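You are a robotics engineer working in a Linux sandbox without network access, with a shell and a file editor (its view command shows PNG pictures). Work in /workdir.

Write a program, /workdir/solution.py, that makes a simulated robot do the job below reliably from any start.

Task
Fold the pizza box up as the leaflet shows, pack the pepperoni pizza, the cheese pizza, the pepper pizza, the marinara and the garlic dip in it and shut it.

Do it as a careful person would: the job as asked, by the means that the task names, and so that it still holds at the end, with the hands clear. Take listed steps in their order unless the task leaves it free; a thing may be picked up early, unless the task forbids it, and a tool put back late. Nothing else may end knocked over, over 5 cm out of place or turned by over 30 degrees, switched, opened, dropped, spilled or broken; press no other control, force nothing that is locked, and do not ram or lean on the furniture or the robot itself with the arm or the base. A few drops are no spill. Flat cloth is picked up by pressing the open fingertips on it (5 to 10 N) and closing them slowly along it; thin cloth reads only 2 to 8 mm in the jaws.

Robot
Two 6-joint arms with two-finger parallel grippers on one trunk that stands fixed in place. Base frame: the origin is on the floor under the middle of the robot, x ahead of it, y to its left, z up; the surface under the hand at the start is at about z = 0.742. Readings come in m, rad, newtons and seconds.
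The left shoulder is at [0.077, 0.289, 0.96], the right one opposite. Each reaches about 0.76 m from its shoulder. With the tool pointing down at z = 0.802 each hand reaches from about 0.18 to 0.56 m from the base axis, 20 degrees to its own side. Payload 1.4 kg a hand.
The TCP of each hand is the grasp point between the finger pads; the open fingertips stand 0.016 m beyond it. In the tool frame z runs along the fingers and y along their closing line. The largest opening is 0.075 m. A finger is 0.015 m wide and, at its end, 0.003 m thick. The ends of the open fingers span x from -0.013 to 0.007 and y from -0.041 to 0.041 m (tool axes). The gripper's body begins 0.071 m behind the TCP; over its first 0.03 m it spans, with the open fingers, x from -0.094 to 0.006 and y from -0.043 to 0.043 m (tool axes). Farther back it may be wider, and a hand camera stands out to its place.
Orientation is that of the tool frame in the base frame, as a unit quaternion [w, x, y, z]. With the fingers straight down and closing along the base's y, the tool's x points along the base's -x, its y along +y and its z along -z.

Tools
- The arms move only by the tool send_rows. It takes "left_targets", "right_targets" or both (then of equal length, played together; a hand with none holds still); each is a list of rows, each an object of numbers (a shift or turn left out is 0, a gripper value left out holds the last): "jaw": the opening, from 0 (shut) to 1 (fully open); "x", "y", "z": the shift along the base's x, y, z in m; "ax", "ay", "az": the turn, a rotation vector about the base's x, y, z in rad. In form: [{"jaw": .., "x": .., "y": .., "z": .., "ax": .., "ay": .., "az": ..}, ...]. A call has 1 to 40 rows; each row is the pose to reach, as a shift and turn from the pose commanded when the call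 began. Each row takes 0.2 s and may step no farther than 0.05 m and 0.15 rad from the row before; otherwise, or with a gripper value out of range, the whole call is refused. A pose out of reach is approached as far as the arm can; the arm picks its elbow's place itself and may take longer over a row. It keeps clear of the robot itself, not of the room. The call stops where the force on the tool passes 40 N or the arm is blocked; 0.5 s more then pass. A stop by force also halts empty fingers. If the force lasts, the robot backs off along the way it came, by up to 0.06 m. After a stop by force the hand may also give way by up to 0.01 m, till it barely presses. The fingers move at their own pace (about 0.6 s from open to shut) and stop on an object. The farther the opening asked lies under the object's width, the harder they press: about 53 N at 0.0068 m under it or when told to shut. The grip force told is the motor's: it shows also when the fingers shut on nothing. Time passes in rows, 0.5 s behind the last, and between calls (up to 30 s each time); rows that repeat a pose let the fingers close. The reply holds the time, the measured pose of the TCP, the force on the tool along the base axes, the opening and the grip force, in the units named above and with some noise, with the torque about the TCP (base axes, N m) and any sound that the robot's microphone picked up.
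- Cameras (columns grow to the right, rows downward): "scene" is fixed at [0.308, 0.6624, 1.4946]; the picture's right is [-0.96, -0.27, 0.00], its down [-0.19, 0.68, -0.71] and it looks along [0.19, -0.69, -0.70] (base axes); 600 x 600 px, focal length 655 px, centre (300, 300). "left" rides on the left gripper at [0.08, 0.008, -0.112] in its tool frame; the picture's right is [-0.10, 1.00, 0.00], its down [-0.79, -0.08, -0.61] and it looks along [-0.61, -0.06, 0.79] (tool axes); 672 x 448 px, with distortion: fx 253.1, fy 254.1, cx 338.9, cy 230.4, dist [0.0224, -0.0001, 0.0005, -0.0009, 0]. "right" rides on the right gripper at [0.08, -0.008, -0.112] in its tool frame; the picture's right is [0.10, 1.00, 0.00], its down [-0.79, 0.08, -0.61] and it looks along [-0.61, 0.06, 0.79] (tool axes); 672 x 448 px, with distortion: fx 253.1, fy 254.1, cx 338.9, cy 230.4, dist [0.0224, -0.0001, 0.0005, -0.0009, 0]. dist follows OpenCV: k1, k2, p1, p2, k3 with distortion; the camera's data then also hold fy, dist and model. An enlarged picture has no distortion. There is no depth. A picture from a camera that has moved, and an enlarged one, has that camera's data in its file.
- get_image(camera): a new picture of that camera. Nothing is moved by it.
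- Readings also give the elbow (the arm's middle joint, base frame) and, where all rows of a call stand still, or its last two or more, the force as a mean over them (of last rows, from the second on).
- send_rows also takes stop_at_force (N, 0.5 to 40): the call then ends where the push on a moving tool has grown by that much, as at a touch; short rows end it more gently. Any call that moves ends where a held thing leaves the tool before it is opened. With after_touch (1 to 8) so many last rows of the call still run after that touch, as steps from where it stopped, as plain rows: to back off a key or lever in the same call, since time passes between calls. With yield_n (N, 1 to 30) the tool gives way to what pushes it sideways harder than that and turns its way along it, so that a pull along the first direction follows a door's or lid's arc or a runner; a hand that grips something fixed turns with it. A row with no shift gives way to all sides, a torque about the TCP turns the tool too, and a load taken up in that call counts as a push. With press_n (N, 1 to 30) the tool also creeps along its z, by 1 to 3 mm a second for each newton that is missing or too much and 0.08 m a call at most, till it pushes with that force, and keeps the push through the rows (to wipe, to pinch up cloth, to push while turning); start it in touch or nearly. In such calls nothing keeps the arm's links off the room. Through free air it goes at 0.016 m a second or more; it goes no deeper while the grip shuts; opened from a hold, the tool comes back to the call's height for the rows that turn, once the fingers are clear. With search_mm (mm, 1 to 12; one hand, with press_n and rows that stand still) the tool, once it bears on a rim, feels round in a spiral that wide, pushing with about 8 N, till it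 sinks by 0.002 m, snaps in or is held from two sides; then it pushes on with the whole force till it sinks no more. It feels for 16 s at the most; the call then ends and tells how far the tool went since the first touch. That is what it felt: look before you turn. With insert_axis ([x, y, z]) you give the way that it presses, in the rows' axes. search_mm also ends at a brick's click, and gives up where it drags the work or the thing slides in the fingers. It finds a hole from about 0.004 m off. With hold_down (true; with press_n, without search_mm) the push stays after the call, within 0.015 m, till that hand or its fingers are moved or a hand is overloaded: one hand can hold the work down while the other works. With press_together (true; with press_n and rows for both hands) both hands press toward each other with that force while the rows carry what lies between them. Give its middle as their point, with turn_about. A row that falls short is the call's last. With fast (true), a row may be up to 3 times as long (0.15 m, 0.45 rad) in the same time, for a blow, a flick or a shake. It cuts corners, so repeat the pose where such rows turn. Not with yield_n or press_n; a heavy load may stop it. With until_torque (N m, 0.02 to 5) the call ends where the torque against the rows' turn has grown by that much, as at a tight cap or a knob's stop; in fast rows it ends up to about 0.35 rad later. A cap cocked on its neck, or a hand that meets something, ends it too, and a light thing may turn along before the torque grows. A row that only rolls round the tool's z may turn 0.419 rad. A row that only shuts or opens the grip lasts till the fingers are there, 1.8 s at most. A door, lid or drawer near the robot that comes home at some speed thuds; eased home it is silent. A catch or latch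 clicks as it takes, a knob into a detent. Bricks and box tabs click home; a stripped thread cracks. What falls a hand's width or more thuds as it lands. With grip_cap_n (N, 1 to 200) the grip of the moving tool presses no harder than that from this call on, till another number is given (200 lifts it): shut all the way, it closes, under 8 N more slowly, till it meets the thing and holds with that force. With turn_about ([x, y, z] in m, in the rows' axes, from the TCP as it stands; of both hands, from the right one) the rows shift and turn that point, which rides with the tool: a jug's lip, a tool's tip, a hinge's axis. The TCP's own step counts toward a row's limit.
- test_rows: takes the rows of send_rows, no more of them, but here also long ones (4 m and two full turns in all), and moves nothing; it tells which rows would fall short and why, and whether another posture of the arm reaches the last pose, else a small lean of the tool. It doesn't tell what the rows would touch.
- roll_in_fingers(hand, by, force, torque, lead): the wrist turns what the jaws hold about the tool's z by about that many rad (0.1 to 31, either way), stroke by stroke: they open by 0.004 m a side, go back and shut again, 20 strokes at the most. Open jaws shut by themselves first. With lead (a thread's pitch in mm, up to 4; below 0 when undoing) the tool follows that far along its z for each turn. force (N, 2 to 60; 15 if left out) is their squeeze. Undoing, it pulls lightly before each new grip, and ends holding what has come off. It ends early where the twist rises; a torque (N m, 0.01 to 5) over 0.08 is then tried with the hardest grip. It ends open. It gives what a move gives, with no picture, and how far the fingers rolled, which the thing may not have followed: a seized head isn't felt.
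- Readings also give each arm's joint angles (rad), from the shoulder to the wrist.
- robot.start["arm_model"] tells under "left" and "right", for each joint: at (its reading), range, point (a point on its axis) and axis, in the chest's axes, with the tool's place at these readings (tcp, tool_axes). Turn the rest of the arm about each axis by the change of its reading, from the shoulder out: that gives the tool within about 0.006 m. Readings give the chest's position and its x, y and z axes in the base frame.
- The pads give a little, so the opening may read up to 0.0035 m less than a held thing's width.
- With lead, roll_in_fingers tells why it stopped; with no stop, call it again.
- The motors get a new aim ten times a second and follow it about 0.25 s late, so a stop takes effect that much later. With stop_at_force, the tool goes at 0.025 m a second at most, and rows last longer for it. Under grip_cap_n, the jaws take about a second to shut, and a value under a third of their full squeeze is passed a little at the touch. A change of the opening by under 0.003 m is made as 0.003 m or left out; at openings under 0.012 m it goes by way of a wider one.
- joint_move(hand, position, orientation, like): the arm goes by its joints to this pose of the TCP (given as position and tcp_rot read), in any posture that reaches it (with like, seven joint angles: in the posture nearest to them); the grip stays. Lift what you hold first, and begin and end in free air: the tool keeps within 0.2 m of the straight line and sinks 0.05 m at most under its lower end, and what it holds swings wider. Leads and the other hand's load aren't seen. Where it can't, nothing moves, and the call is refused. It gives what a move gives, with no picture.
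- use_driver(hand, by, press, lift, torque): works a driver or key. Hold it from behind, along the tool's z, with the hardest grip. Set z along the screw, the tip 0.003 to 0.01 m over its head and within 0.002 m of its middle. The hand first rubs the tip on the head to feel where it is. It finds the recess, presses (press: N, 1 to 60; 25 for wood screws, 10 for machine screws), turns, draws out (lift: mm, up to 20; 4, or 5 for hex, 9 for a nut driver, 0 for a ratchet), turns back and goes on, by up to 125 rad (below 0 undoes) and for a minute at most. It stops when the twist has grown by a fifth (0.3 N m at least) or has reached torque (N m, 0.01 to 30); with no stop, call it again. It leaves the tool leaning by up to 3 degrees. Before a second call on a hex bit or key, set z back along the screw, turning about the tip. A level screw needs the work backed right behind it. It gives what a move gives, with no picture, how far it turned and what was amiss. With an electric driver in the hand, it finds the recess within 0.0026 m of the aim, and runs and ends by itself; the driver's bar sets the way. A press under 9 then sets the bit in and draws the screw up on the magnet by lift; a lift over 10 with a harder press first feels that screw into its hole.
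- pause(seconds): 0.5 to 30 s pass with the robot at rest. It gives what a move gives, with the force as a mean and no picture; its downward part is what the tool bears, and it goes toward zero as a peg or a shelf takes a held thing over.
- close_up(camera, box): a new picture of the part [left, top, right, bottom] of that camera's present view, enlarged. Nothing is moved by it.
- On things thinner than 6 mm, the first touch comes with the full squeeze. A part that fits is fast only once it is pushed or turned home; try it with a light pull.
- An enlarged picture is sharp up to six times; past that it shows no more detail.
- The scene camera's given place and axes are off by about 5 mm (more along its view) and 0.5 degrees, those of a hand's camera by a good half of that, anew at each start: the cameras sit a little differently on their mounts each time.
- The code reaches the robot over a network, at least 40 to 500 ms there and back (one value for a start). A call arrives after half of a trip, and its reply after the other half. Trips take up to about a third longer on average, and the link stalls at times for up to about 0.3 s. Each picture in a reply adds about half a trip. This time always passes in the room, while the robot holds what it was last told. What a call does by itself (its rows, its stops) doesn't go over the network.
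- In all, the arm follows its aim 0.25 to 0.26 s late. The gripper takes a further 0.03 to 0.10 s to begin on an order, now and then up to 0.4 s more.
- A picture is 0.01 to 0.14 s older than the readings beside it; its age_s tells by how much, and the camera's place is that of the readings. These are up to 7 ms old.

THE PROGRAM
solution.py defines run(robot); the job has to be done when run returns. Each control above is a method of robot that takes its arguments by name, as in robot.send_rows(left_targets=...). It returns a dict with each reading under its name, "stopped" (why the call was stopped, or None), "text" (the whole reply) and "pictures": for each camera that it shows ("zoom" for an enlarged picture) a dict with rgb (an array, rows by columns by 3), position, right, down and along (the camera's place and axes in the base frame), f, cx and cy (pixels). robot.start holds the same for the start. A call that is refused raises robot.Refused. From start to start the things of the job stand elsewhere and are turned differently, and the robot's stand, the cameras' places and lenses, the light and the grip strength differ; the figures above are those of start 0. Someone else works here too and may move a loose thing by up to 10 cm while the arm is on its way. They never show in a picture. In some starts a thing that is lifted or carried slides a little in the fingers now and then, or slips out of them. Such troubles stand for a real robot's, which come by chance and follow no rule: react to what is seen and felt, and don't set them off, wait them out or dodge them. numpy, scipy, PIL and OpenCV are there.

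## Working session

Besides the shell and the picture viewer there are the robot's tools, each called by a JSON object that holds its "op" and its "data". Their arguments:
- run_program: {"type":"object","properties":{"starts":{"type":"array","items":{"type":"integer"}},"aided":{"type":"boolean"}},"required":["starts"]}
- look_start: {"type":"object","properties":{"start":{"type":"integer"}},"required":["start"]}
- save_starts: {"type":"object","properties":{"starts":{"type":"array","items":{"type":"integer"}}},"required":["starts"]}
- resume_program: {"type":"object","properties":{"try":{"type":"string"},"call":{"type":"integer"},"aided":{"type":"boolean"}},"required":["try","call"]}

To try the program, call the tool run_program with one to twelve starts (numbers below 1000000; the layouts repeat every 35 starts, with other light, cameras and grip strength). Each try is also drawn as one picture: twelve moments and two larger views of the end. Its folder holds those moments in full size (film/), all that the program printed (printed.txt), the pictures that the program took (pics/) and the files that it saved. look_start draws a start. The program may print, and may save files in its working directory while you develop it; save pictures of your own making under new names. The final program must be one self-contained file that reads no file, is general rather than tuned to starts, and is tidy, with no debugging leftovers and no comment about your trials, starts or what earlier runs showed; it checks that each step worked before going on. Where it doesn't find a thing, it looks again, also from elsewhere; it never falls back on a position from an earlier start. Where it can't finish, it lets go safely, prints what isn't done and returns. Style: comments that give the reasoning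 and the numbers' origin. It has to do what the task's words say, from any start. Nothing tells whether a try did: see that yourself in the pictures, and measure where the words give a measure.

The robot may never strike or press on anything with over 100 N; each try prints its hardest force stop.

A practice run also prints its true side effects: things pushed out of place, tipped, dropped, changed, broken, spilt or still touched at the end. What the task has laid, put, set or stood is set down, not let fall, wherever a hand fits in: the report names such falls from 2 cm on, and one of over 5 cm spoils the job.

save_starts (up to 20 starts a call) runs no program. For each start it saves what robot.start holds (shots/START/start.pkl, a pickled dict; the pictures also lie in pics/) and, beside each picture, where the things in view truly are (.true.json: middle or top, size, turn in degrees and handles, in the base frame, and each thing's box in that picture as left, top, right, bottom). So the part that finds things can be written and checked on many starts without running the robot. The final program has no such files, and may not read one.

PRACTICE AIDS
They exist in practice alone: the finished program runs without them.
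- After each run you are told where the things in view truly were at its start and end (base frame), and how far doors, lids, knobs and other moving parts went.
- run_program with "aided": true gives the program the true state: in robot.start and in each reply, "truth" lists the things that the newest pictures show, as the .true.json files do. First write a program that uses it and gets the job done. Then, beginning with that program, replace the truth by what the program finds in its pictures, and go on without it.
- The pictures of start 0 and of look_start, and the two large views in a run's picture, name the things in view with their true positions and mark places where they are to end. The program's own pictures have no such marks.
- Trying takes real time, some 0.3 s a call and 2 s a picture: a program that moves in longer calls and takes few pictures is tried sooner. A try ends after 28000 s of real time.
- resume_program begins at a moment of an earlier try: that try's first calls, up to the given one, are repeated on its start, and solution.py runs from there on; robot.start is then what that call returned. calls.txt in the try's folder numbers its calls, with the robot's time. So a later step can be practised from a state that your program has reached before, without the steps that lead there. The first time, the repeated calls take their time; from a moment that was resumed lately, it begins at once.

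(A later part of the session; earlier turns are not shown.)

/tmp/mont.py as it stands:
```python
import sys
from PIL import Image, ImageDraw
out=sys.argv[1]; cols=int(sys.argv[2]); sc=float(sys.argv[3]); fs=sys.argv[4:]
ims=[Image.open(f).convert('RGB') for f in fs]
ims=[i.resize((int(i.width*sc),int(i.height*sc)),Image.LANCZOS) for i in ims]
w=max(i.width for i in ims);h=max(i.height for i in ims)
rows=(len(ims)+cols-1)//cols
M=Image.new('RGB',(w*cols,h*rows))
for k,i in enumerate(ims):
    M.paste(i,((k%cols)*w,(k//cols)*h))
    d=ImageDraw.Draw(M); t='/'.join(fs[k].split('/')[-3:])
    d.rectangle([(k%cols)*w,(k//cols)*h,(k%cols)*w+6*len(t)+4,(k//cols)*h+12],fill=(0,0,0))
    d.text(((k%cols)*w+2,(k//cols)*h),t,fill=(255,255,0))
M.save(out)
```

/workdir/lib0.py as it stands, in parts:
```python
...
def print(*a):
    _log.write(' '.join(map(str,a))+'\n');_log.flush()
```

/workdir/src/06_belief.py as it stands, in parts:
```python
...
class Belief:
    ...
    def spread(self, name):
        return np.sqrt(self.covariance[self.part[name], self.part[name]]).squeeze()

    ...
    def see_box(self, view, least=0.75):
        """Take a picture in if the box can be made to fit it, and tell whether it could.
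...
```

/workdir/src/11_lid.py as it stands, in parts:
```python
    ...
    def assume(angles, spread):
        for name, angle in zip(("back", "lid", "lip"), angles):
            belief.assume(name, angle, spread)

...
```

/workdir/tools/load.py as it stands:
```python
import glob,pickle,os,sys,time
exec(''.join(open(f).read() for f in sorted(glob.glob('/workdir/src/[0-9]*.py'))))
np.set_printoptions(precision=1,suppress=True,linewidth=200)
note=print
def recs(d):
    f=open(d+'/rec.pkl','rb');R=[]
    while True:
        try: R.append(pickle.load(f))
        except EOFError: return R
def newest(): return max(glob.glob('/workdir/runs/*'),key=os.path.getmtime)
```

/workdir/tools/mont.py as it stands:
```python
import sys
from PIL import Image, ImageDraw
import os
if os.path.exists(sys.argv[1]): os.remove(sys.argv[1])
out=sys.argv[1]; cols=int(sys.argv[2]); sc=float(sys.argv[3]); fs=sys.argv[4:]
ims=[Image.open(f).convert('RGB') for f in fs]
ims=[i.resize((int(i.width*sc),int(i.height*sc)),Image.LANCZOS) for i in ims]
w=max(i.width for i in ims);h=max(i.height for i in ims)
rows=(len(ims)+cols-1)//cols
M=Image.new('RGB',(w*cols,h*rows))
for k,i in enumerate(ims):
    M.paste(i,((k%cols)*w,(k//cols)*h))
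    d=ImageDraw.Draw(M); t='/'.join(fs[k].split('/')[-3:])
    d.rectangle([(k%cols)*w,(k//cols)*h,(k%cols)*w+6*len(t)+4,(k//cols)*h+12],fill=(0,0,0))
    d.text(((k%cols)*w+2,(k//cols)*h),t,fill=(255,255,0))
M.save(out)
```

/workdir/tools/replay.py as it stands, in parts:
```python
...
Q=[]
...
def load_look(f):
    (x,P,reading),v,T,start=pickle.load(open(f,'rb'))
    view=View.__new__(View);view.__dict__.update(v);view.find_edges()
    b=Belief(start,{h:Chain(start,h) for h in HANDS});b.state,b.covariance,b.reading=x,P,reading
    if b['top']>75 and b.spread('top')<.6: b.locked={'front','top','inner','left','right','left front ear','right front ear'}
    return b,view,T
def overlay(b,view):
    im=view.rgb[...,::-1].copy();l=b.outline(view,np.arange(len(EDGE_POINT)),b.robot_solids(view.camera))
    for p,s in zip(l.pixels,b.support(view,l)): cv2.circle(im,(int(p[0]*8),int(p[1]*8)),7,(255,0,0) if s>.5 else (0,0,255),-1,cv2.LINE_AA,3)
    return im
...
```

```bash
cd /workdir && cat src/06_belief.py src/dev.py
```

```text
# ---------------------------------------------------------------------------------------------
# One Kalman filter for the box's pose, its crease angles, and the errors of arms and cameras.
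# The box itself is the calibration target: every picture of it also tells where that hand is.
# ---------------------------------------------------------------------------------------------

def small_motion(values):
    """The pose for a shift (mm) and a rotation vector (degrees)."""
    return pose(values[:3], turn(np.radians(values[3:])))


def twists(frame):
    """(velocity at the origin, spin) for a mm along, and a degree about, each axis of a frame."""
    axes = frame[:3, :3].T
    return np.r_[np.c_[axes, np.zeros((3, 3))], hinge_twists(frame[:3, 3], axes)]


def hinge_twists(points, axes):
    return np.radians(np.c_[np.cross(points, axes), axes])


class Belief:
    # Standard deviations (mm, degrees) before anything has been seen, after the robot's data.
    # "play" is what the model leaves out; it is drawn anew for each picture.
    ARM_SPREAD = {"joints": [1.2, 1.2, 1.2, 3, 2, 2], "foot": [8, 4, 3, 0.8, 0.8, 0.1],
                  "mount": [3, 3, 3, 0.3, 0.3, 0.3], "play": [0.5, 0.5, 0.5, 0.2, 0.2, 0.2]}
    # Creases in a row are sought together. None stays bent much beyond a right angle, and only the ears get bent backward.
    # A shut lid isn't sought, since the open tray has the same outline.
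    ROWS = [("front", "top", "inner"), ("back", "lid")]
    RANGES = {**{name: range(-39 if "ear" in name else -3, 103, 3) for name in CREASES},
              "front": range(0, 97, 6), "top": (3, 35, 82), "inner": range(0, 131, 8),
              "back": range(0, 91, 6), "lid": range(-9, 73, 3), "lip": range(-3, 82, 3)}
    WRIST_SAG = 0.0075    # degrees that the wrist's hinge gives per mm of the hand's overhang

    def __init__(self, start, chains):
        self.chains, self.reading = chains, start
        self.locked = set()    # the creases that the front wall's tabs hold fast
        spread = {"box": [15, 15, 8, 0.01, 0.01, 3], "scene": [5, 5, 10, 0.5, 0.5, 0.5]}
        spread.update({name: [0.01] for name in CREASES})
        spread.update({(hand, name): values for hand in HANDS for name, values in self.ARM_SPREAD.items()})
        ends = np.cumsum([len(values) for values in spread.values()])
        self.part = {name: np.arange(end - len(values), end) for (name, values), end in zip(spread.items(), ends)}
        self.state = np.zeros(ends[-1])
        self.covariance = np.diag(np.concatenate(list(spread.values())) ** 2.0)

    def __getitem__(self, name):
        values = self.state[self.part[name]]
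        return values if len(values) > 1 else values[0]

    def spread(self, name):
        return np.sqrt(self.covariance[self.part[name], self.part[name]]).squeeze()

    def loosen(self, name, spread):
        self.covariance[self.part[name], self.part[name]] += np.square(spread)

    def assume(self, name, value, spread):
        """Forget what was known about a part of the state."""
        self.state[self.part[name]] = value
        self.covariance[self.part[name]] = self.covariance[:, self.part[name]] = 0
        self.loosen(name, spread)

    def vague(self):
        return [name for name in CREASES if self.spread(name) > 8]

    def box_may_slide(self, distance):
        self.loosen("box", [distance, distance, 0, 0, 0, distance / 2])

    @property
    def box(self):
        return small_motion(self["box"])

    def put_box(self, place):
        self.state[self.part["box"][[0, 1, 5]]] = *place[:2, 3], yaw_of(place)

    @property
    def angles(self):
        return {name: self[name] for name in CREASES}

    def panel(self, name, changes):
        """A panel's pose, were some crease angles or the box's pose different."""
        if name == "base":
            return changes["box"] if "box" in changes else self.box
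        return self.panel(PANELS[name][0], changes) @ hinged(name, changes[name] if name in changes else self[name])

    def panels(self, changes):
        box = changes.get("box", self.box)
        return {name: box @ frame for name, frame in panel_poses({**self.angles, **changes}).items()}

    def edges(self, changes):
        """The points of the blank's edges, were some crease angles or the box's pose different."""
        frames = np.array(list(self.panels(changes).values()))[EDGE_PANEL]
        return np.einsum("nij,nj->ni", frames[:, :3, :3], EDGE_POINT) + frames[:, :3, 3]

    def joints(self, hand):
        return self.chains[hand].solve(read_pose(self.reading, hand))    # finer than their own readings

    def gap(self, hand):
        return 1000 * self.reading[hand + "_finger_gap"]

    def offsets(self, hand, joints):
        """By how much the joints truly stand beyond their readings."""
        offsets = self[hand, "joints"]
        offsets[3] += self.WRIST_SAG * (74 + 56 * np.sin(joints[4])) * np.sin(joints[1:4].sum())
        return np.radians(offsets)

    def foot(self, hand):
        """The motion that takes an arm's base from its stated pose to its true one."""
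        point = self.chains[hand].points[0]
        return pose(point) @ small_motion(self[hand, "foot"]) @ pose(-point)

    def tool_at(self, hand, joints):
        """The tool's true pose at these joint readings."""
        return self.foot(hand) @ self.chains[hand].forward(joints + self.offsets(hand, joints))[0]

    def joints_for(self, hand, tool):
        joints = self.chains[hand].solve(inverse(self.foot(hand)) @ tool)
        return joints - self.offsets(hand, joints - self.offsets(hand, joints))

    def tool(self, hand):
        return self.tool_at(hand, self.joints(hand))

    def camera(self, view):
        """The true pose of a view's camera, and its twist for each entry of the state."""
        slopes, hand = np.zeros((len(self.state), 6)), view.camera
        if hand == "scene":
            slopes[self.part["scene"]] = twists(view.stated)
            return view.stated @ small_motion(self["scene"]), slopes
        tool = self.tool(hand) @ small_motion(self[hand, "play"])
        camera = tool @ self.mount(view)
        _, points, axes = self.chains[hand].forward(self.joints(hand))
        for name, rows in (("joints", hinge_twists(points, axes)), ("foot", twists(pose(points[0]))),
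                           ("mount", twists(camera)), ("play", twists(tool))):
            slopes[self.part[hand, name]] = rows
        return camera, slopes

    def mount(self, view):
        return inverse(read_pose(self.reading, view.camera)) @ view.stated @ small_motion(self[view.camera, "mount"])

    def measure(self, slopes, errors, spread):
        gain = self.covariance @ slopes.T @ np.linalg.inv(slopes @ self.covariance @ slopes.T
                                                          + spread ** 2 * np.eye(len(errors)))
        self.state = self.state + gain @ errors
        self.covariance = self.covariance - gain @ slopes @ self.covariance

    def see_fingertips(self, view):
        """Find a hand camera's mount from its own fingertips. Tells whether they were seen."""
        apex = self.gap(view.camera) / 2 + 1.7    # half a fingertip's thickness outside the gap
        tips = apply(inverse(self.mount(view)), [(6, apex, 15.5), (6, -apex, 15.5)])
        expected = view.project(tips)
        seen = [view.fingertip(pixel) for pixel in expected]
        if any(pixel is None for pixel in seen):
            return False
        slopes, errors = np.zeros((4, len(self.state))), (seen - expected).ravel()
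        slopes[:, self.part[view.camera, "mount"]] = np.transpose(
            [(view.project(apply(small_motion(-0.1 * step), tips)) - expected).ravel() / 0.1 for step in np.eye(6)])
        if errors @ np.linalg.solve(slopes @ self.covariance @ slopes.T + 0.25 * np.eye(4), errors) > 20:
            return False
        self.measure(slopes, errors, 0.5)
        return True

    def arm_solids(self, hand, joints=None):
        joints = self.joints(hand) if joints is None else joints
        links = link_solids(*self.chains[hand].forward(joints)[1:])
        return hand_solids(self.tool_at(hand, joints), self.gap(hand)) + links

    def robot_solids(self, camera):
        """The parts of the robot that may hide things from a camera."""
        solids = [(np.eye(4), block((-200, -400, 745), (145, 400, 865)))]
        for hand in HANDS:
            solids += hand_solids(self.tool(hand), self.gap(hand), False) if hand == camera else self.arm_solids(hand)
        return solids

    def box_solids(self):
        return list(zip(self.panels({}).values(), PANEL_SOLIDS))

    def outline(self, view, index, solids=None):
        """These points of the cut edges as a view should show them; with solids, only the visible ones."""
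        camera, slopes = self.camera(view)
        eye, to_camera = camera[:3, 3], inverse(camera)
        frames = np.array(list(self.panels({}).values()))
        frame = frames[EDGE_PANEL[index]]
        points = np.einsum("nij,nj->ni", frame[:, :3, :3], EDGE_POINT[index]) + frame[:, :3, 3]
        outward = np.einsum("nij,nj->ni", frame[:, :3, :3], EDGE_NORMAL[index])
        facing = np.sum(unit(eye - points) * frame[:, :3, 2], 1)
        face = frame[:, :3, 2] * np.sign(facing)[:, None]
        points = points + face * CARD / 2    # the rim of the face that is turned to the camera
        local = apply(to_camera, points)
        pixels = view.project(local)
        along = view.project(apply(to_camera, points + np.cross(face, outward))) - pixels
        normals = unit(along[:, ::-1] * [-1, 1])
        # Where the brown cut face shows, the edge is strong. Where it doesn't, card before card has no edge.
        cut = np.sum((view.project(apply(to_camera, points - face * CARD)) - pixels) * normals, 1) * ~EDGE_CREASED[index]
        keep = np.ones(len(index), bool)
        if solids is not None:
            creased, slot = EDGE_CREASED[index], EDGE_PANEL[index] == 0
            keep = (local[:, 2] > 25) & view.within(pixels) & ~(slot & (self["top"] > 60))
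            # Outer faces that look sideways are as dark as the table.
            keep &= np.where(facing < 0, (face[:, 2] > 0.5) | (cut > 1.2), ~creased)
            ends = points + 0.3 * face + 0.3 * outward
            for blocker, planes in solids:
                keep[keep] = ~hides(blocker, planes, eye, ends[keep], 3)
            bare = (cut < 0.5) & ~slot    # the table shows through the base's slots
            ends[bare] = 2 * (points + 3 * outward)[bare] - eye
            for blocker, planes in zip(frames, PANEL_SOLIDS):
                keep[keep] = ~hides(blocker, planes, eye, ends[keep], 0)
        return Outline(index[keep], points[keep], local[keep], pixels[keep], normals[keep], cut[keep] > 1.2,
                       np.minimum(np.linalg.norm(along[keep], axis=1), 1), camera, slopes, frames)

    def edge_slopes(self, view, line):
        """Pixels that each edge point moves across its edge, per unit of each entry of the state."""
        gradient = np.transpose([np.sum((view.project(line.local + 0.1 * step) - line.pixels) * line.normals, 1) / 0.1
                                 for step in np.eye(3)]) @ line.camera[:3, :3].T
        wrench = np.c_[gradient, np.cross(line.points, gradient)]
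        slopes = -wrench @ line.slopes.T
        slopes[:, self.part["box"]] = wrench @ twists(pose(self["box"][:3])).T
        for number, (name, (_, point, axis, _)) in enumerate(PANELS.items()):
            if name != "base":
                frame = line.frames[number]
                twist = hinge_twists(apply(frame, [(*point, 0)]), [frame[:3, :3] @ (*axis, 0)])
                slopes[:, self.part[name]] = wrench @ twist.T * CARRIES[number, EDGE_PANEL[line.index]][:, None]
        return slopes

    def support(self, view, line, blur=1.5):
        """For each edge point, from 0 to 1, how well the picture bears it out."""
        across, found = view.nearest(line.pixels, line.normals, line.strong, 2 * blur + 4)
        return found * np.exp(-0.5 * (across / blur) ** 2)

    def evidence(self, view, line, blur=1.5):
        """Edges that are seen count for a pose, those that are missing count against it."""
        return np.sum(line.weights * (self.support(view, line, blur) - 0.3))

    def sweep(self, view, names, solids):
        """Try creases at all angles, with a mild liking for the expected ones, and keep the best."""
        entries = np.concatenate([self.part[name] for name in names])
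        expected, spread = self.state[entries], np.array([self.spread(name) for name in names])
        edges, scores = np.flatnonzero(carried_edges(*names)), {}
        for angles in itertools.product(*(self.RANGES[name] for name in names)):
            self.state[entries] = angles
            scores[angles] = (self.evidence(view, self.outline(view, edges, solids), 3)
                              - 3 * np.log1p(0.5 * np.sum(((angles - expected) / spread) ** 2)))
        self.state[entries] = max(scores, key=scores.get)

    def refine(self, view, edges, prior, stiffness, solids):
        """Draw the state onto the picture's edges, by Gauss-Newton steps that trust ever less."""
        for round_, blur in enumerate((8, 5, 3, 2, 1.5, 1.2, 1.2)):
            line = self.outline(view, edges, solids) if round_ in (0, 3, 5) else self.outline(view, line.index)
            across, found = view.nearest(line.pixels, line.normals, line.strong, 2.5 * blur + 4)
            # Neighbouring points err together, so each counts as if it were 1.5 px off at least.
            weights = line.weights * found / (1 + (across / blur) ** 2) ** 2 / max(blur, 1.5) ** 2
            slopes = self.edge_slopes(view, line)
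            information = stiffness + slopes.T @ (slopes * weights[:, None])
            self.state = self.state + np.linalg.solve(
                information, slopes.T @ (weights * across) - stiffness @ (self.state - prior))
        change = self.state - prior
        score = self.evidence(view, self.outline(view, edges, solids)) - 0.5 * change @ stiffness @ change
        return score, self.state, information

    def fit(self, view, solids):
        """Fit the parts of the box whose shape is known, then seek each vague crease by itself.

        A crease stays vague unless its own edges are plainly seen.
        """
        for hand in HANDS:
            self.assume((hand, "play"), 0, self.ARM_SPREAD["play"])
        prior, stiffness = self.state.copy(), np.linalg.inv(self.covariance)
        vague = self.vague()
        edges = np.flatnonzero(~carried_edges(*vague))
        line = self.outline(view, edges, solids)
        # Edges only draw from nearby, so start from the most promising of many random states too.
        draws = np.random.default_rng(0).standard_normal((600, len(prior))) @ np.linalg.cholesky(self.covariance).T
        for name in vague:
            draws[:, self.part[name]] = 0
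        some = slice(None, None, 1 + len(line.index) // 120)
        shifts = draws @ self.edge_slopes(view, line)[some].T
        across, found = view.nearest(line.pixels[some] + shifts[..., None] * line.normals[some], line.normals[some],
                                     line.strong[some], 12)
        promise = (found * np.exp(-0.5 * (across / 5) ** 2)) @ line.weights[some]
        results = []
        for self.state in [prior, *(prior + draws[np.argsort(-promise)[:3]])]:
            results.append(self.refine(view, edges, prior, stiffness, solids))
        _, self.state, information = max(results, key=lambda result: result[0])
        for name in list(vague):
            row = [other for other in self.row_of(name) if other in vague]
            others = [other for other in vague if other not in row]
            if row[:1] != [name] or any(carries(other, name) for other in others):
                continue
            before = self.state.copy()
            self.sweep(view, row, solids)
            _, _, sharper = self.refine(view, np.flatnonzero(carried_edges(name) | ~carried_edges(*others)), prior, stiffness, solids)
            line = self.outline(view, np.flatnonzero(carried_edges(name)), solids)
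            borne = np.bincount(EDGE_PANEL[line.index], line.weights * (self.support(view, line) - 0.45), len(PANELS))
            plain = [other for other, best in zip(PANELS, np.maximum(borne, CARRIES @ borne)) if other in row and best > 2]
            if name in plain and all(self.RANGES[other][0] - 9 < self[other] < self.RANGES[other][-1] + 9 for other in plain):
                vague, information = [other for other in vague if other not in plain], sharper
            else:
                self.state = before
        spreads = {name: self.spread(name) for name in vague}
        self.covariance = np.linalg.inv(information)
        self.covariance = (self.covariance + self.covariance.T) / 2
        for name, spread in spreads.items():
            self.assume(name, prior[self.part[name]], spread)

    def row_of(self, name):
        return next((row for row in self.ROWS if name in row), (name,))

    def see_box(self, view, least=0.75):
        """Take a picture in if the box can be made to fit it, and tell whether it could.

        The crease of a panel whose edges are missing is doubted and sought anew; failing that,
        the box's place is doubted.
        """
        state, covariance, vague = self.state, self.covariance, self.vague()
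        solids, fits = self.robot_solids(view.camera), []
        for slide, share in ((0, least), (12, 0.8)):
            doubted = set()
            for _ in range(3):
                self.state, self.covariance = state.copy(), covariance.copy()
                self.box_may_slide(slide)
                for name in set(CREASES) - self.locked:    # bent creases creep a little
                    self.loosen(name, 10 if name in doubted else 0.7 * (abs(self[name]) > 4))
                self.fit(view, solids)
                line = self.outline(view, np.flatnonzero(~carried_edges(*set(vague) & set(self.vague()))), solids)
                due, seen = (np.bincount(EDGE_PANEL[line.index], weights, len(PANELS))
                             for weights in (line.weights, line.weights * self.support(view, line)))
                self.share=seen.sum()/max(due.sum(),1);self.doubted=sorted(doubted);tell_fit(self,view)    # DEV
                sunk = self["box"][2] - self.edges({})[~carried_edges(*self.vague()), 2].min()
                if seen.sum() > max(max(share, 0.72 * bool(doubted)) * due.sum(), 15) and sunk < 12:
                    fits.append((seen.sum() - 0.3 * due.sum() - 2 * len(doubted), self.state, self.covariance))
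                lacking = np.maximum(0.5 * due - seen, CARRIES @ (0.5 * due - seen))
                missing = {other for name, lack in zip(CREASES, lacking[1:]) if lack > 2 for other in self.row_of(name)}
                missing -= {"back", "lid"} if self["lid"] > 81 else set()
                if missing <= doubted | self.locked:
                    break
                doubted |= missing
            if fits:
                break
        _, self.state, self.covariance = max(fits, key=lambda fit: fit[0], default=(0, state, covariance))
        return bool(fits)


Outline = namedtuple("Outline", "index points local pixels normals strong weights camera slopes frames")


# ======================= development only =======================
import pickle as _pk, os as _os, time as _time
np.set_printoptions(precision=1,suppress=True,linewidth=220)
_log=open('log.txt','w'); _S={'n':0,'calls':0,'truth':{},'cell':None}
def note(*a):
    _log.write(' '.join(f'{x:.2f}' if isinstance(x,(float,np.floating)) else str(x) for x in a)+'\n');_log.flush()
_N={'left side':'left','right side':'right','front wall':'front','wall top':'top','inner wall':'inner','back wall':'back','left lid wing':'left flap','right lid wing':'right flap','front flap':'lip','lid flap':'lip'}
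def _sh(n): return {'left':'L','right':'R'}.get(n,''.join(w[0] for w in n.split()) if ' ' in n else n)
class Spy:
    def __init__(s,r): s._r=r; s.start=r.start; s.Refused=r.Refused; s._t(r.start)
    def _t(s,r):
        _S['truth']={_N.get(n:=x['name'].replace('pizza box ',''),n):x for x in r.get('truth',[])}
    def __getattr__(s,n):
        def f(**k):
            r=getattr(s._r,n)(**k);_S['calls']+=1;s._t(r)
            for l in r['text'].split('\n'):
                if any(w in l for w in('sound','click','heard','thud','left the','slip','reach','stopped')): note('  TEXT',l)
            return r
        return f
def truth(full=False):
    T=_S['truth'];b=T.get('pizza box')
    now={_sh(k):(f"{v['now']:.0f}" if abs(v['now'])>2.5 else '0') for k,v in sorted(T.items()) if 'now' in v}
    if b: now['box']='(%.0f %.0f %.0f y%.0f t%.0f)'%(*np.array(b['centre'])*1000,b['yaw']+90,b['tilt'])
    old=_S.setdefault('told',{});out=' '.join(f'{k}={v}' for k,v in now.items() if old.get(k,'0')!=v or(full and v!='0'));old.update(now)
    return 'T '+out if out else ''
def est(b): return f"E {b['box'][[0,1,2,5]]} "+' '.join(f'{_sh(k)}={b[k]:.0f}'+'?'*(k in b.vague()) for k in sorted(CREASES) if abs(b[k])>2.5)
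def show(cell,h,t='',finger=0):
    b=cell.belief;a=cell.arms[h];want=apply(inverse(b.box)@a.step.tool,TIP+(0,finger*a.step.gap/2,0));r=b.reading
    note(f"#{_S['calls']} {t} {h[0]} tip",cell.tip(h,finger),'err',cell.tip(h,finger)-want,'rot',np.degrees(rotvec(b.tool(h)[:3,:3]@a.step.tool[:3,:3].T))@b.box[:3,:3],'F',np.array(r[h+'_ft_force']),f"gap {b.gap(h):.1f}/{r[h+'_finger_force']:.1f}",truth())
def tell_fit(self,view):
    _S['q'].append(f'{self.share:.2f}'+','.join(map(_sh,self.doubted[:3])))
    im=view.rgb[...,::-1].copy();l=self.outline(view,np.arange(len(EDGE_POINT)),self.robot_solids(view.camera))
    for p,s in zip(l.pixels,self.support(view,l)): cv2.circle(im,(int(p[0]*8),int(p[1]*8)),7,(255,0,0) if s>.5 else (0,0,255),-1,cv2.LINE_AA,3)
    cv2.imwrite(f"fit_{_S['calls']:03}_{view.camera}.jpg",im)
_see=Belief.see_box
def _see_box(self,view,*a):
    n=f"{_S['calls']:03}_{view.camera}";_S['q']=[]
    pre=(self.state.copy(),self.covariance.copy(),{k:v for k,v in self.reading.items() if k!='pictures'})
    _pk.dump((pre,{k:v for k,v in view.__dict__.items() if k!='tree'},_S['truth'],{k:v for k,v in _S['start'].items() if k!='pictures'}),open(f'look_{n}.pkl','wb'))
    ok=_see(self,view,*a)
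    e,t=errs(self) if ok else "LOST",truth()
    if e or t or len(_S['q'])>1 or self.share<.85: note(f"  look {n} q={'/'.join(_S['q'])}",e,t)
    return ok
Belief.see_box=_see_box
def snap(cell,p=(0,0,20),r=130,cam='scene'):
    v=cell.close_up(apply(cell.belief.box,p),r) if cam=='scene' else cell.picture(cam)
    cv2.imwrite(f"snap_{_S['calls']:03}.jpg",v.rgb[...,::-1]);note('  snap',_S['calls'],truth())
def mark(cell,name):
    cell.belief.reading=cell.robot.pause(seconds=.5)
    d={k:v for k,v in cell.__dict__.items() if k not in('robot','belief','arms','scene')};d['_locked']=cell.belief.locked
    _pk.dump((_S['start'],cell.belief.state,cell.belief.covariance,{h:(a.command,a.joints,a.heading,tuple(a.step)) for h,a in cell.arms.items()},d,_S['calls']),open(f'mark_{name}.pkl','wb'))
    note('MARK',name,'call',_S['calls'],'t',cell.belief.reading['time'])
def begin(robot,saved=None):
    robot=Spy(robot);_S['start']=now=robot.start
    if saved is None: return Cell(robot)
    robot.start,x,P,arms,d,_S['calls']=_pk.load(open(saved,'rb'));_S['start']=robot.start
    cell=Cell(robot);cell.__dict__.update(d);b=cell.belief;b.state,b.covariance,b.reading=x,P,now;b.locked=d.get('_locked',set())
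    for h,a in cell.arms.items(): a.command,a.joints,a.heading,s=arms[h];a.step=Step(*s);a.step=a.step._replace(push=np.r_[a.step.push,0,0,0][:6])
    return cell
def zoomtip(cell,h,box=(270,140,410,233)):
    im=cell.robot.close_up(camera=h,box=list(box))['pictures']['zoom']['rgb'];cv2.imwrite(f"snap_{_S['calls']:03}.jpg",np.asarray(im)[...,::-1])
def brief(a):
    if isinstance(a,dict): return '{'+' '.join(f'{_sh(k)}:{brief(v)}' for k,v in a.items())+'}'
    if isinstance(a,(tuple,list)): return '('+' '.join(map(brief,a))+')'
    if isinstance(a,np.ndarray): return brief(list(a[:3,3] if len(a)==4 and a.ndim>1 else 100*a[:,2] if a.ndim>1 else a))
    return f'{a:.0f}' if isinstance(a,(float,np.floating)) else str(a)[:30]
def guarded(f):
    def run(robot):
        try: f(robot)
        except Exception:
            import traceback;note(traceback.format_exc()[-700:])
    return run
def errs(b):
    T=_S['truth'];out=[f"{_sh(k)}={b[k]:.0f}{'?'*(k in b.vague())}"+(f"({T[k]['now']:.0f})" if k in T else '') for k in CREASES if k in b.vague() or k in T and abs(b[k]-T[k]['now'])>3.5]
    if 'pizza box' in T:
        t=T['pizza box'];d=b['box'][[0,1,2,5]]-[*np.array(t['centre'])*1000,t['yaw']+90]
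        if np.abs(d-_S.get('d',0)).max()>2.5: out.append(f'dbox={d}');_S['d']=d
    elif not T: return est(b)
    return 'E '+' '.join(out) if out else ''
def play(robot,first=0,last=99,saved=None):
    cell=begin(robot,saved)
    if not saved: survey(cell);mark(cell,'0')
    for i,job in list(enumerate(jobs(cell)))[first:last]:
        insist(cell,job);mark(cell,str(i+1))
    return cell

F={'rough':0}
def tell_food(n,fits): F[n]=fits
def keep(cell,view):
    b=cell.belief
    pre=(b.state.copy(),b.covariance.copy(),{k:v for k,v in b.reading.items() if k!='pictures'})
    _pk.dump((pre,{k:v for k,v in view.__dict__.items() if k!='tree'},_S['truth'],{k:v for k,v in _S['start'].items() if k!='pictures'}),open(f"food_{_S['calls']:03}_{view.camera}.pkl",'wb'))
_nf=note_food
def note_food(cell,view,*a):
    keep(cell,view);r=_nf(cell,view,*a);T=_S['truth'];out=[];cv2.imwrite(f"food_{_S['calls']:03}.jpg",view.rgb[...,::-1])
    for n in sorted(r):
        s=n[:7].strip()+'%.2f'%max(f[0] for f in F[n])
        if n in T:
            c=np.array(T[n]['centre'])*1000-(0,0,T[n]['size'][2]*500);d=cell.food[n][:3,3]-c
            if n in cell.packed and 'pizza box' in T:
                t=T['pizza box'];q=apply(inverse(pose(np.array(t['centre'])*1000,rz(t['yaw']+90))),c);d=cell.packed[n][:3,3]-q
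                if np.abs(q-_S.get(n,0)).max()>2: s+=f"@{brief(q)}y{T[n]['yaw']-t['yaw']-90:.0f}";_S[n]=q
            if np.abs(d).max()>3.5: s+='d'+brief(d)
        out.append(s)
    note(f"  food {_S['calls']}{view.camera[0]}",*out);return r
```

```bash
cd /workdir && sed -n '/^def tip_path/,$p' src/09_fold.py; sed -n 1,75p src/11_lid.py; W=220 tools/lg 091_start77 10 11 | head -70
```

```text
def tip_path(belief, wall, grip, crease, farthest):
    first, final = belief[crease], 0.5 * farthest
    stages = [{"box": tipped(belief.box, crease, angle), crease: max(angle, first)} for angle in spaced(0, farthest)[1:]]
    stages += [{"box": tipped(belief.box, crease, angle), crease: max(angle, final)} for angle in spaced(farthest, 0)[1:]]
    return carry_path(belief, wall, grip, stages)


def tip_box(cell, crease, farthest, distance, hold):
    """Tip the box by a side wall, so that the table bends the panels beyond a crease."""
    belief = cell.belief
    options = [(abs(along) / 30 + abs(slant) / 15 + less,
                partial(tip_path, belief, wall, Grip(along, WALL, slant, flip, 28, 0), crease, farthest - less))
               for wall, along, slant, flip, less in itertools.product(HANDS, (0, -35, 35), (0, -15, 15, -30, 30, -48, 48), (0, 180), (0, 10, 20))]
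    make_room(cell, [in_lane(cell, distance + more) for more in (0, -30, 30)], partial(cell.choose, options, HANDS))
    hand, held, leave = take_wall(cell, options)
    cell.move(hand, held[:len(held) // 2], speed=80)
    show(cell,hand,'tipped');snap(cell,r=250)    # DEV
    cell.wait(hold)
    cell.move(hand, held[len(held) // 2:] + leave, speed=80)
    belief.box_may_slide(8)
    for name in belief.row_of(crease):
        belief.loosen(name, 3)
    belief.assume(crease, leave[-1].folds[crease], 10)
    cell.inspect(hand)




# ---------------------------------------------------------------------------------------------
# The lid. It takes about 1 N, and so does sliding the box, so the other hand always holds against.
# ---------------------------------------------------------------------------------------------

def lid_step(belief, side, rotation, radius, back, lid, force=0.0, spare=0.0):
    """Shut fingers that reach in from one side and touch the lid's outer face, so far from its crease."""
    folds = {"back": back, "lid": lid}
    panel = belief.panel("lid", folds)
    frame = pose(apply(panel, (HALF_X + WALL + radius, side * 60, 0)), belief.box[:3, :3])
    step = fingers_at(frame, (0, 0, 0), rotation, folds=folds)
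    points = apply(inverse(panel) @ step.tool, hand_points(0))
    depth = points[side * points[:, 1] < HALF_Y, 2].max() + CARD / 2 + spare
    return step._replace(tool=pose(-depth * panel[:3, 2]) @ step.tool, push=np.r_[force * panel[:3, 2], 0, 0, 0])


def raise_path(belief, side, rotation):
    """The finger comes down to the lid's crease as soon as there is room, so that the back wall's crease takes the bend."""
    def step(back, **more):
        return lid_step(belief, side, rotation, np.clip(62 / sin(max(back, 5)) - WALL, 0, 125), back, belief["lid"], **more)

    under, free = step(belief["back"], spare=12), step(50, spare=12)
    up = [step(back, force=2) for back in spaced(belief["back"], 90)]
    return [drawn_back(under, 55), under], up, [step(75), step(60), free, drawn_back(free, 55)]


def raise_lid(cell):
    belief = cell.belief
    # On the right, the hand's camera would hang low among other things.
    options = {hand: [(abs(lean - 55) / 5 + abs(ahead) / 10 + 50 * (side < 0), partial(raise_path, belief, side, leaning(side * (ahead - 90), lean)))
                      for lean, ahead in itertools.product((45, 55, 62), (0, 15, 28, -20))]
               for hand, side in zip(HANDS, (1, -1))}
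    hand, make = approach(cell, 320, 50, options, ("back", "lid", "left flap", "right flap"), held=ON_BASE)
    near, up, leave = make()
    cell.move(hand, near, speed=60)
    cell.work(hand, up, stride=12, most=8)
    cell.wait(SETTING)
    snap(cell,r=250)    # DEV
    cell.move(hand, leave, speed=70)
    belief.box_may_slide(4)
    belief.assume("back", 48, 10)
    belief.loosen("lid", 3)
    cell.inspect(hand)


def side_hold_path(belief, side, ahead, lean):
    """The slanted edges of the shut fingers lie across the top of a side wall, and draw it outward to let the lid's flap in."""
    point = apply(belief.box, (-51, side * HALF_Y, WALL))
    rotation = belief.box[:3, :3] @ rz(side * (ahead - 90)) @ ry(-lean) @ rz(180) @ DOWN
    step = Step(pose(point, rotation) @ pose((16, 0, -4)), 0)
    return [raised(step, 50), raised(step, 5)], [bearing_on(step, point, belief.box[:3, :3] @ (0, 1.2 * side, -15))]


def backstop_path(belief, side, lean, heading, aside):
    """Shut fingers stand on the table and back the lid's crease, about in line with the finger that tucks the lip in."""
    rotation = rx(side * lean) @ rz(side * heading)
    points = (SHUT_FINGERS - TIP) @ (rotation @ DOWN).T
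    lowest = points[:, 2].min()
    x, y, _ = min(points[points[:, 2] < lowest + WALL + CARD], key=lambda point: point[0] - point[2] / 20)
    step = fingers_at(belief.box, (HALF_X + 5 - x, side * (58 - aside) - y, -CARD / 2 - lowest), rotation, folds={"back": 93, "lid": 52})
    away = step._replace(tool=pose(12 * belief.box[:3, 0]) @ step.tool)
    return [raised(away, 75), raised(away, 10), raised(step, 5)], [bearing_on(step, apply(step.tool, TIP), (0, 0, -20))]


def astride_step(belief, side, lean, back, lid, radius, gap=OPEN - 1, roll=0.0, spare=0.0, force=0.0, tuck=0.0):
    """Open jaws that reach in from one side, with the rear finger on the lid's outer face so far from its crease.

    While the lid leans back, the hand is twisted along with it. A roll lowers the front finger.
    """
    folds = {"back": back, "lid": lid}
    panel, twist = belief.panel("lid", folds), max(90 - back - lid, 0)
    rotation = belief.box[:3, :3] @ ry(-roll) @ rz(-side * 90) @ ry(-lean - (53 - lean) * twist / 50) @ rz(side * twist) @ DOWN
    tool = pose(apply(panel, (HALF_X + WALL + radius, side * 58, 0)), rotation) @ pose(-TIP - (0, side * gap / 2, 0))
    x, y, z = apply(inverse(panel) @ tool, (FINGER_POINTS + (0, gap / 2, 0)) * (1, side, 1)).T
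chose right 0.2 slide_path (left (35 50 0 0 23 0) (370 -135 729)) None
 look 620_right q=0.89 E top=82(86) inner=97(93) 
#624 work [0. 0. 0.] r tip [156.8 103. 27.6] err [0.4 0.3 1.1] rot [0.3 -0.2 0. ] F [-1.2 -1.5 0.5] gap 2.0/52.8 T box=(361 -136 733 y-15 t0)
 look 627_right q=0.81/0.88lip E top=82(86) inner=97(93) T box=(361 -136 732 y-15 t0)
chose right 5.3 tip_path (right (-35 50 48 180 28 0) back 60) None
 look 629_right q=0.60/0.66back,front,inner E top=82(86) inner=97(93) 
#632 tipped r tip [100.1 -89.5 40.1] err [7.4 2.9 6.8] rot [0.4 -2. 0.2] F [-3.1 1.4 1.5] gap 2.0/53.3 T back=52 lid=6 rbe=91 box=(404 -145 802 y-16 t58)
 snap 633 
 look 637_right q=0.78/0.84lf E top=82(86) back=15(22) lf=74(91) T back=22 lid=0 box=(362 -137 732 y-16 t0)
TROUBLE raise the back wall and the lid no arm can get there
 look 639_right q=0.86 E top=82(86) back=16(22) lid=-5(-0) lf=74(91) 
JOB raise the back wall and the lid #0 -> 12
chose right 5.2 tip_path (right (-35 50 48 180 28 0) back 60) None
 look 641_right q=0.64/0.63front,inner,lf E top=82(86) inner=97(93) back=17(22) 
#644 tipped r tip [93.5 -91.3 38. ] err [0.8 1.2 4.7] rot [0.3 -0.5 0.3] F [-3.1 -0.8 2.5] gap 2.0/53.0 T back=56 lid=4 box=(401 -147 801 y-17 t60)
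 snap 645 
 look 649_right q=0.83 E top=82(86) back=19(23) lid=-8(-0) lf=74(91) T back=23 lid=0 box=(363 -137 732 y-17 t0)
TROUBLE raise the back wall and the lid no arm can get there
 look 651_right q=0.85 E top=82(86) lid=-9(-0) lip=12(63) lf=74(91) dbox=[12.2 1.4 -3. 0.4] T lip=63
JOB raise the back wall and the lid #1 -> 12
chose right 4.7 tip_path (right (-35 50 48 180 28 0) back 60) None
 look 653_right q=0.60/0.60back,front,inner E top=82(86) inner=97(93) 
#656 tipped r tip [93.3 -92.5 35.8] err [0.5 0.1 2.5] rot [0.2 -0.3 0.1] F [-3.5 -0.5 1.1] gap 2.0/53.1 T back=28 rbe=90 box=(392 -144 767 y-18 t28)
 snap 657 
 look 661_right q=0.85 E top=82(86) lid=-10(-1) lf=75(91) T back=22 box=(371 -134 732 y-17 t0)
TROUBLE raise the back wall and the lid no arm can get there
 look 663_right q=0.86 E top=82(86) lid=-11(-1) lf=75(91) 
JOB raise the back wall and the lid #2 -> 11
chose right 4.4 tip_path (right (-35 50 48 180 28 0) back 60) None
 look 665_right q=0.60/0.59front,inner,lf/0.55back,front,inner E top=82(86) inner=97(93) dbox=[9.7 1. -3. -0.1] 
#668 tipped r tip [93.4 -92.1 36.9] err [0.7 0.4 3.6] rot [-0.1 -0.5 0.2] F [-4.2 -0.4 1.4] gap 2.0/53.1 T back=55 lid=5 box=(408 -145 802 y-18 t60)
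 snap 669 
 look 673_right q=0.84 E top=82(86) lid=-12(-1) lf=76(91) T back=23 lid=0 box=(371 -134 732 y-17 t0)
TROUBLE raise the back wall and the lid no arm can get there
 look 675_right q=0.87 E top=82(86) lid=-12(-1) lip=13(63) lf=76(91) dbox=[12.2 0.8 -3. -0.5] 
JOB raise the back wall and the lid #3 -> 11
chose right 4.4 tip_path (right (-35 50 48 180 28 0) back 60) None
 look 677_right q=0.57/0.70back,front,inner/0.69back,front,inner/0.57/0.70back,front,inner/0.70back,front,inner LOST 
 look 679_right q=0.85 E top=82(86) lid=-12(-1) lip=12(63) lf=75(91) 
chose right 4.4 tip_path (right (-35 50 48 180 28 0) back 60) None
 look 681_right q=0.57/0.52back,front,inner/0.52back,front,inner/0.58/0.54back,front,inner/0.54back,front,inner LOST 
#684 tipped r tip [93.8 -92.7 36.4] err [1. -0.1 3.1] rot [-0. -0.3 0.2] F [-2.1 0. 0.8] gap 2.0/53.0 T back=56 lid=5 box=(410 -145 802 y-18 t60)
 snap 685 
 look 689_right q=0.85 E top=82(86) lid=-13(-0) lip=12(63) lf=75(91) T back=23 lid=0 box=(372 -133 732 y-18 t0)
TROUBLE raise the back wall and the lid no arm can get there
 look 691_right q=0.86 E top=82(86) lid=-13(-0) lip=12(63) lf=75(91) 
JOB raise the back wall and the lid #4 -> 11
Traceback (most recent call last):
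 File "solution.py", line 2541, in run
 try: f(robot)
 ~^^^^^^^
 File "solution.py", line 2593, in run
 cell=play(robot)
 File "solution.py", line 2556, in play
 insist(cell,job);mark(cell,str(i+1))
 ~~~~~~^^^^^^^^^^
 File "solution.py", line 2455, in insist
 raise Trouble("five attempts have failed")
<run_path>.Trouble: five attempts have failed
```

```bash
cd /workdir && python3 tools/mont.py /tmp/m.jpg 2 1 runs/091_start77/fit_627_right.jpg runs/091_start77/fit_629_right.jpg runs/091_start77/fit_637_right.jpg runs/091_start77/fit_651_right.jpg; cat tools/replay.py; cat tools/at.py; cat tools/regress.py
```

```text
# replay.py glob... : refits saved looks with the present code; the prior's creases are put at the truth +- noise with -t
exec(open('/workdir/tools/load.py').read())
import sys,glob,time
def _sh(n): return {'left':'L','right':'R'}.get(n,''.join(w[0] for w in n.split()) if ' ' in n else n)
Q=[]
def tell_fit(self,view): Q.append(f'{self.share:.2f}'+','.join(map(_sh,self.doubted)))
def load_look(f):
    (x,P,reading),v,T,start=pickle.load(open(f,'rb'))
    view=View.__new__(View);view.__dict__.update(v);view.find_edges()
    b=Belief(start,{h:Chain(start,h) for h in HANDS});b.state,b.covariance,b.reading=x,P,reading
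    if b['top']>75 and b.spread('top')<.6: b.locked={'front','top','inner','left','right','left front ear','right front ear'}
    return b,view,T
def overlay(b,view):
    im=view.rgb[...,::-1].copy();l=b.outline(view,np.arange(len(EDGE_POINT)),b.robot_solids(view.camera))
    for p,s in zip(l.pixels,b.support(view,l)): cv2.circle(im,(int(p[0]*8),int(p[1]*8)),7,(255,0,0) if s>.5 else (0,0,255),-1,cv2.LINE_AA,3)
    return im
if __name__=='__main__':
  for f in sys.argv[1:]:
    b,view,T=load_look(f);Q.clear();t=time.time();ok=b.see_box(view)
    print(f[-13:-4],'/'.join(Q),ok,f'{time.time()-t:.1f}s',' '.join(f"{_sh(k)}={b[k]:.0f}{'?'*(k in b.vague())}({T[k]['now']:.0f})" for k in CREASES if k in T and (abs(b[k]-T[k]["now"])>3 or k in b.vague())),*["%s %.0f±%.0f"%(k,b[k],b.spread(k)) for k in os.environ.get("S","").split()])
    cv2.imwrite('/workdir/v/re_'+f[-13:-4].strip('_')+'.jpg',overlay(b,view))
# exec me: at(run,mark,look) gives an offline cell in the state of a mark, updated by a look
import os;os.environ['OPENBLAS_NUM_THREADS']='1'
exec(open('/workdir/tools/off.py').read())
def at(run,mk,look=None):
    start,x,P,arms,d,_=pickle.load(open(f'/workdir/runs/{run}/mark_{mk}.pkl','rb'))
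    r=Fake(0);r.start=start;r.r={k:v for k,v in start.items() if k!='pictures'};r.r['stopped']=None;r.r['text']=''
    cell=Cell(r);cell.__dict__.update(d);b=cell.belief;b.state,b.covariance=x,P;b.locked=d.get('_locked',set())
    for h,a in cell.arms.items(): a.command,a.joints,a.heading,s=arms[h];a.step=Step(*s)
    if look:
        (b.state,b.covariance,b.reading),v,T,_=pickle.load(open(f'/workdir/runs/{run}/look_{look}.pkl','rb'))
    return cell
# regress.py [-p] [-v] glob : refits saved looks whose prior is sane; -p shifts the prior by 12 mm
import os;os.environ["OMP_NUM_THREADS"]=os.environ["OPENBLAS_NUM_THREADS"]="1"
import sys,glob,time
exec(open('/workdir/tools/replay.py').read().split("if __name__")[0])
from multiprocessing import Pool
pert='-p' in sys.argv
def one(f):
    try: b,view,T=load_look(f)
    except Exception as e: return None
    if 'pizza box' not in T or 'left_tcp_rot' not in b.reading: return None
    t=T['pizza box'];true=np.array([*np.array(t['centre'])*1000,t['yaw']+90])
    if np.linalg.norm(b['box'][:2]-true[:2])>40: return None
    if any(k in T and abs(b[k]-T[k]['now'])>20 and k not in b.vague() for k in CREASES): return None
    if pert:
        a=np.random.default_rng(int(f.split('_')[-2])).uniform(0,6.28);b.state[b.part['box'][:2]]=true[:2]+12*np.array([np.cos(a),np.sin(a)]);b.box_may_slide(5)
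    Q.clear();t0=time.time();ok=b.see_box(view,.7);d=b['box'][[0,1,2,5]]-true
    bad=' '.join(f"{_sh(k)}={b[k]:.0f}({T[k]['now']:.0f})" for k in CREASES if k in T and abs(b[k]-T[k]['now'])>(15 if k in('top','inner') else 7) and k not in b.vague())
    if np.abs(d).max()>16: bad+=f' d={d.round()}'
    e=[b[k]-T[k]['now'] for k in CREASES if k in T and k not in b.vague() and k not in b.locked and abs(T[k]['now'])>5]
    return f[5:8]+f[f.index('start')+5:f.index('/look')].rjust(3,'s')+f[f.index('look')+4:-4],ok,bad,'/'.join(Q),[_sh(k) for k in b.vague()],time.time()-t0,float(Q[0][:4]),e if ok else []
fs=sorted(sum((glob.glob(g) for g in sys.argv[1:] if g[0]!='-'),[]))
R=[r for r in Pool(2).map(one,fs) if r]
for r in R:
    if r[1] and r[2] or '-v' in sys.argv and not r[1]: print(r[0],'' if r[1] else 'LOST',r[2][:70],r[3][:40],r[4] or '')
print(len(R),'lost',sum(not r[1] for r in R),'wrong',sum(bool(r[1] and r[2]) for r in R),'vague',sum(bool(r[4]) for r in R),'time %.1f'%np.mean([r[5] for r in R]),'share %.3f'%np.mean([r[6] for r in R]),'err %.2f'%np.mean(np.minimum(np.abs(sum((r[7] for r in R),[])),8)))
```

View /tmp/m.jpg

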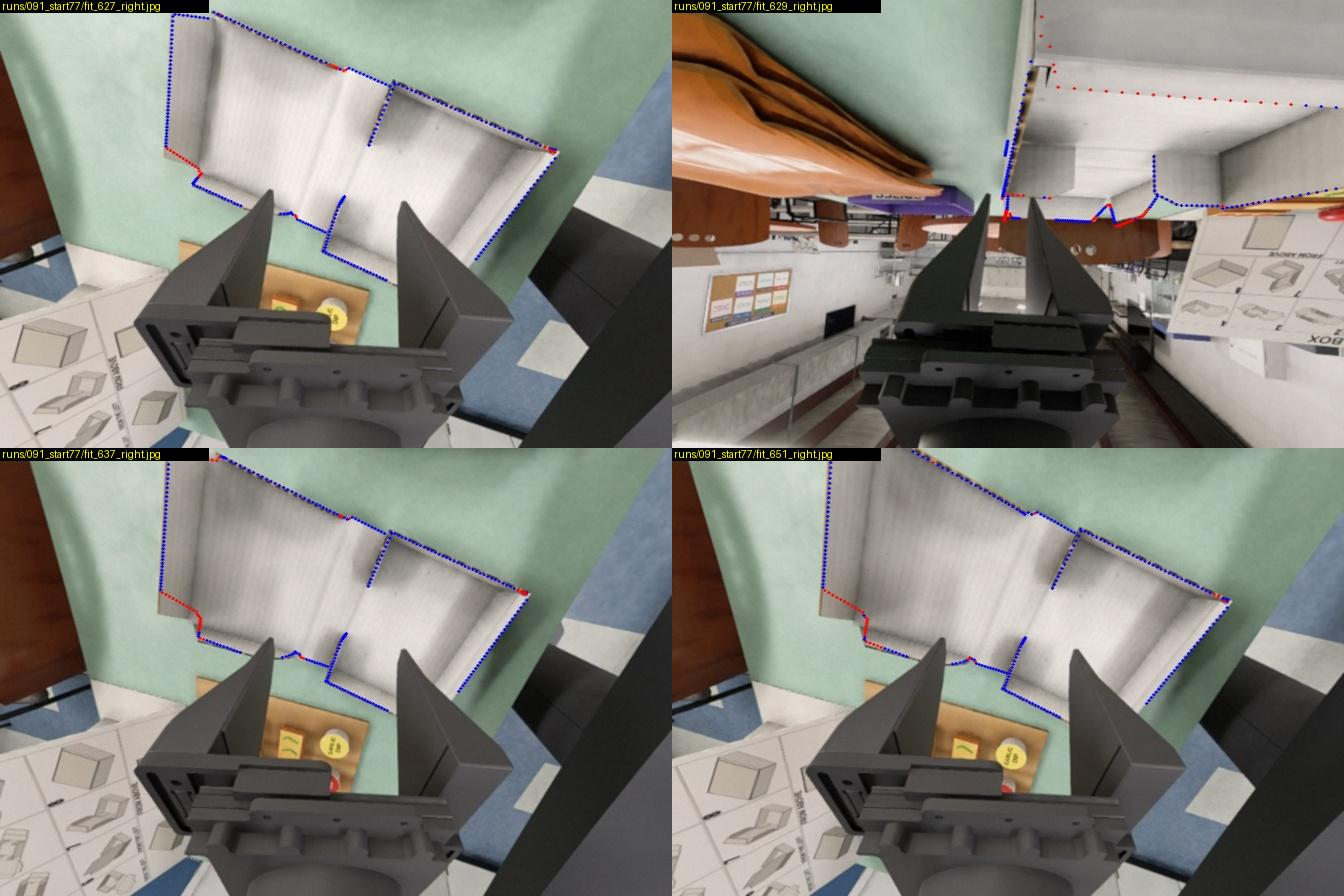

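```bash
cd /workdir && cat > /tmp/r77.py <<'E'
exec(open('/workdir/tools/replay.py').read().split("if __name__")[0])
np.set_printoptions(precision=1,suppress=True,linewidth=200)
for n in ('620_right','627_right','629_right','637_right'):
    f=f'runs/091_start77/look_{n}.pkl'
    b,view,T=load_look(f)
    print(n,'prior',{k:(round(float(b[k]),1),round(float(b.spread(k)),1),round(T[k]['now'],1) if k in T else None) for k in ('back','lid','lip','left flap','right flap')},b['box'],np.array(T['pizza box']['centre'])*1000 if 'pizza box' in T else '')
    Q.clear();b.see_box(view);print('  post',Q,{k:(round(float(b[k]),1),round(float(b.spread(k)),1)) for k in ('back','lid','lip','left flap','right flap')},b['box'],b['right','joints'],b['right','mount'])
b,view,T=load_look(f)
b.assume('back',22,1);b.assume('lid',0,.5)
Q.clear();b.see_box(view);print('  post',Q,{k:(round(float(b[k]),1),round(float(b.spread(k)),1)) for k in ('back','lid','lip','left flap','right flap')},b['box'])
cv2.imwrite('/tmp/o.jpg',cv2.resize(overlay(b,view),None,fx=2,fy=2))
E
python3 /tmp/r77.py
```

```text
620_right prior {'back': (0.0, 0.0, -0.2), 'lid': (0.0, 0.0, None), 'lip': (65.7, 1.1, None), 'left flap': (89.7, 0.7, 91.1), 'right flap': (93.9, 0.4, None)} [ 246.8 -107.3  729.2    0.     0.   -17.3] [ 238. -109.  732.]
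  post ['0.89'] {'back': (0.0, 0.0), 'lid': (0.0, 0.0), 'lip': (65.9, 1.3), 'left flap': (89.8, 0.8), 'right flap': (94.1, 0.6)} [ 247.8 -105.7  729.1    0.     0.   -17.5] [ 0.   1.4  0.3 -3.6 -0.7  2.8] [ 2.   2.1 -1.1  0.1 -0.   0.1]
627_right prior {'back': (0.0, 0.0, -0.2), 'lid': (0.0, 0.0, None), 'lip': (65.9, 1.3, None), 'left flap': (89.8, 0.8, None), 'right flap': (94.1, 0.6, None)} [ 370.  -134.6  729.1    0.     0.   -15.2] [ 361. -136.  732.]
  post ['0.81', '0.88lip'] {'back': (0.0, 0.0), 'lid': (0.0, 0.0), 'lip': (12.7, 2.0), 'left flap': (89.7, 0.7), 'right flap': (94.6, 0.5)} [ 371.6 -133.6  729.2    0.     0.   -14.9] [-0.   1.4  0.3 -3.6 -0.7  2.8] [ 2.   2.1 -1.1  0.1 -0.   0.1]
629_right prior {'back': (0.0, 0.0, -0.2), 'lid': (0.0, 0.0, None), 'lip': (12.7, 2.0, None), 'left flap': (89.7, 0.7, None), 'right flap': (94.6, 0.5, None)} [ 371.6 -133.6  729.2    0.     0.   -14.9] [ 361. -136.  732.]
  post ['0.60', '0.66back,front,inner,lid,lip,rbe,top', '0.60', '0.67back,front,inner,lid,lip,top'] {'back': (0.0, 0.0), 'lid': (0.0, 0.0), 'lip': (12.7, 2.0), 'left flap': (89.7, 0.7), 'right flap': (94.6, 0.5)} [ 371.6 -133.6  729.2    0.     0.   -14.9] [-0.   1.4  0.3 -3.6 -0.7  2.8] [ 2.   2.1 -1.1  0.1 -0.   0.1]
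637_right prior {'back': (30.0, 10.0, 21.6), 'lid': (0.0, 3.0, -0.5), 'lip': (12.4, 2.1, None), 'left flap': (90.0, 1.0, 91.1), 'right flap': (94.4, 0.8, 94.2)} [ 369.7 -134.4  729.1    0.     0.   -15.6] [ 362. -137.  732.]
  post ['0.78', '0.84lf'] {'back': (14.9, 2.0), 'lid': (-3.1, 2.5), 'lip': (11.7, 2.2), 'left flap': (73.8, 1.9), 'right flap': (94.1, 0.5)} [ 372.3 -134.4  729.1    0.     0.   -15.9] [ 0.   1.5  0.3 -3.7 -0.7  2.9] [ 2.   2.1 -1.1  0.1 -0.   0.1]
  post ['0.72', '0.80back,lid,lip', '0.85back,lf,lid,lip'] {'back': (19.7, 2.7), 'lid': (-6.0, 3.7), 'lip': (-4.3, 6.9), 'left flap': (79.9, 2.9), 'right flap': (94.5, 0.5)} [ 372.4 -134.3  729.1    0.     0.   -15.9]
```

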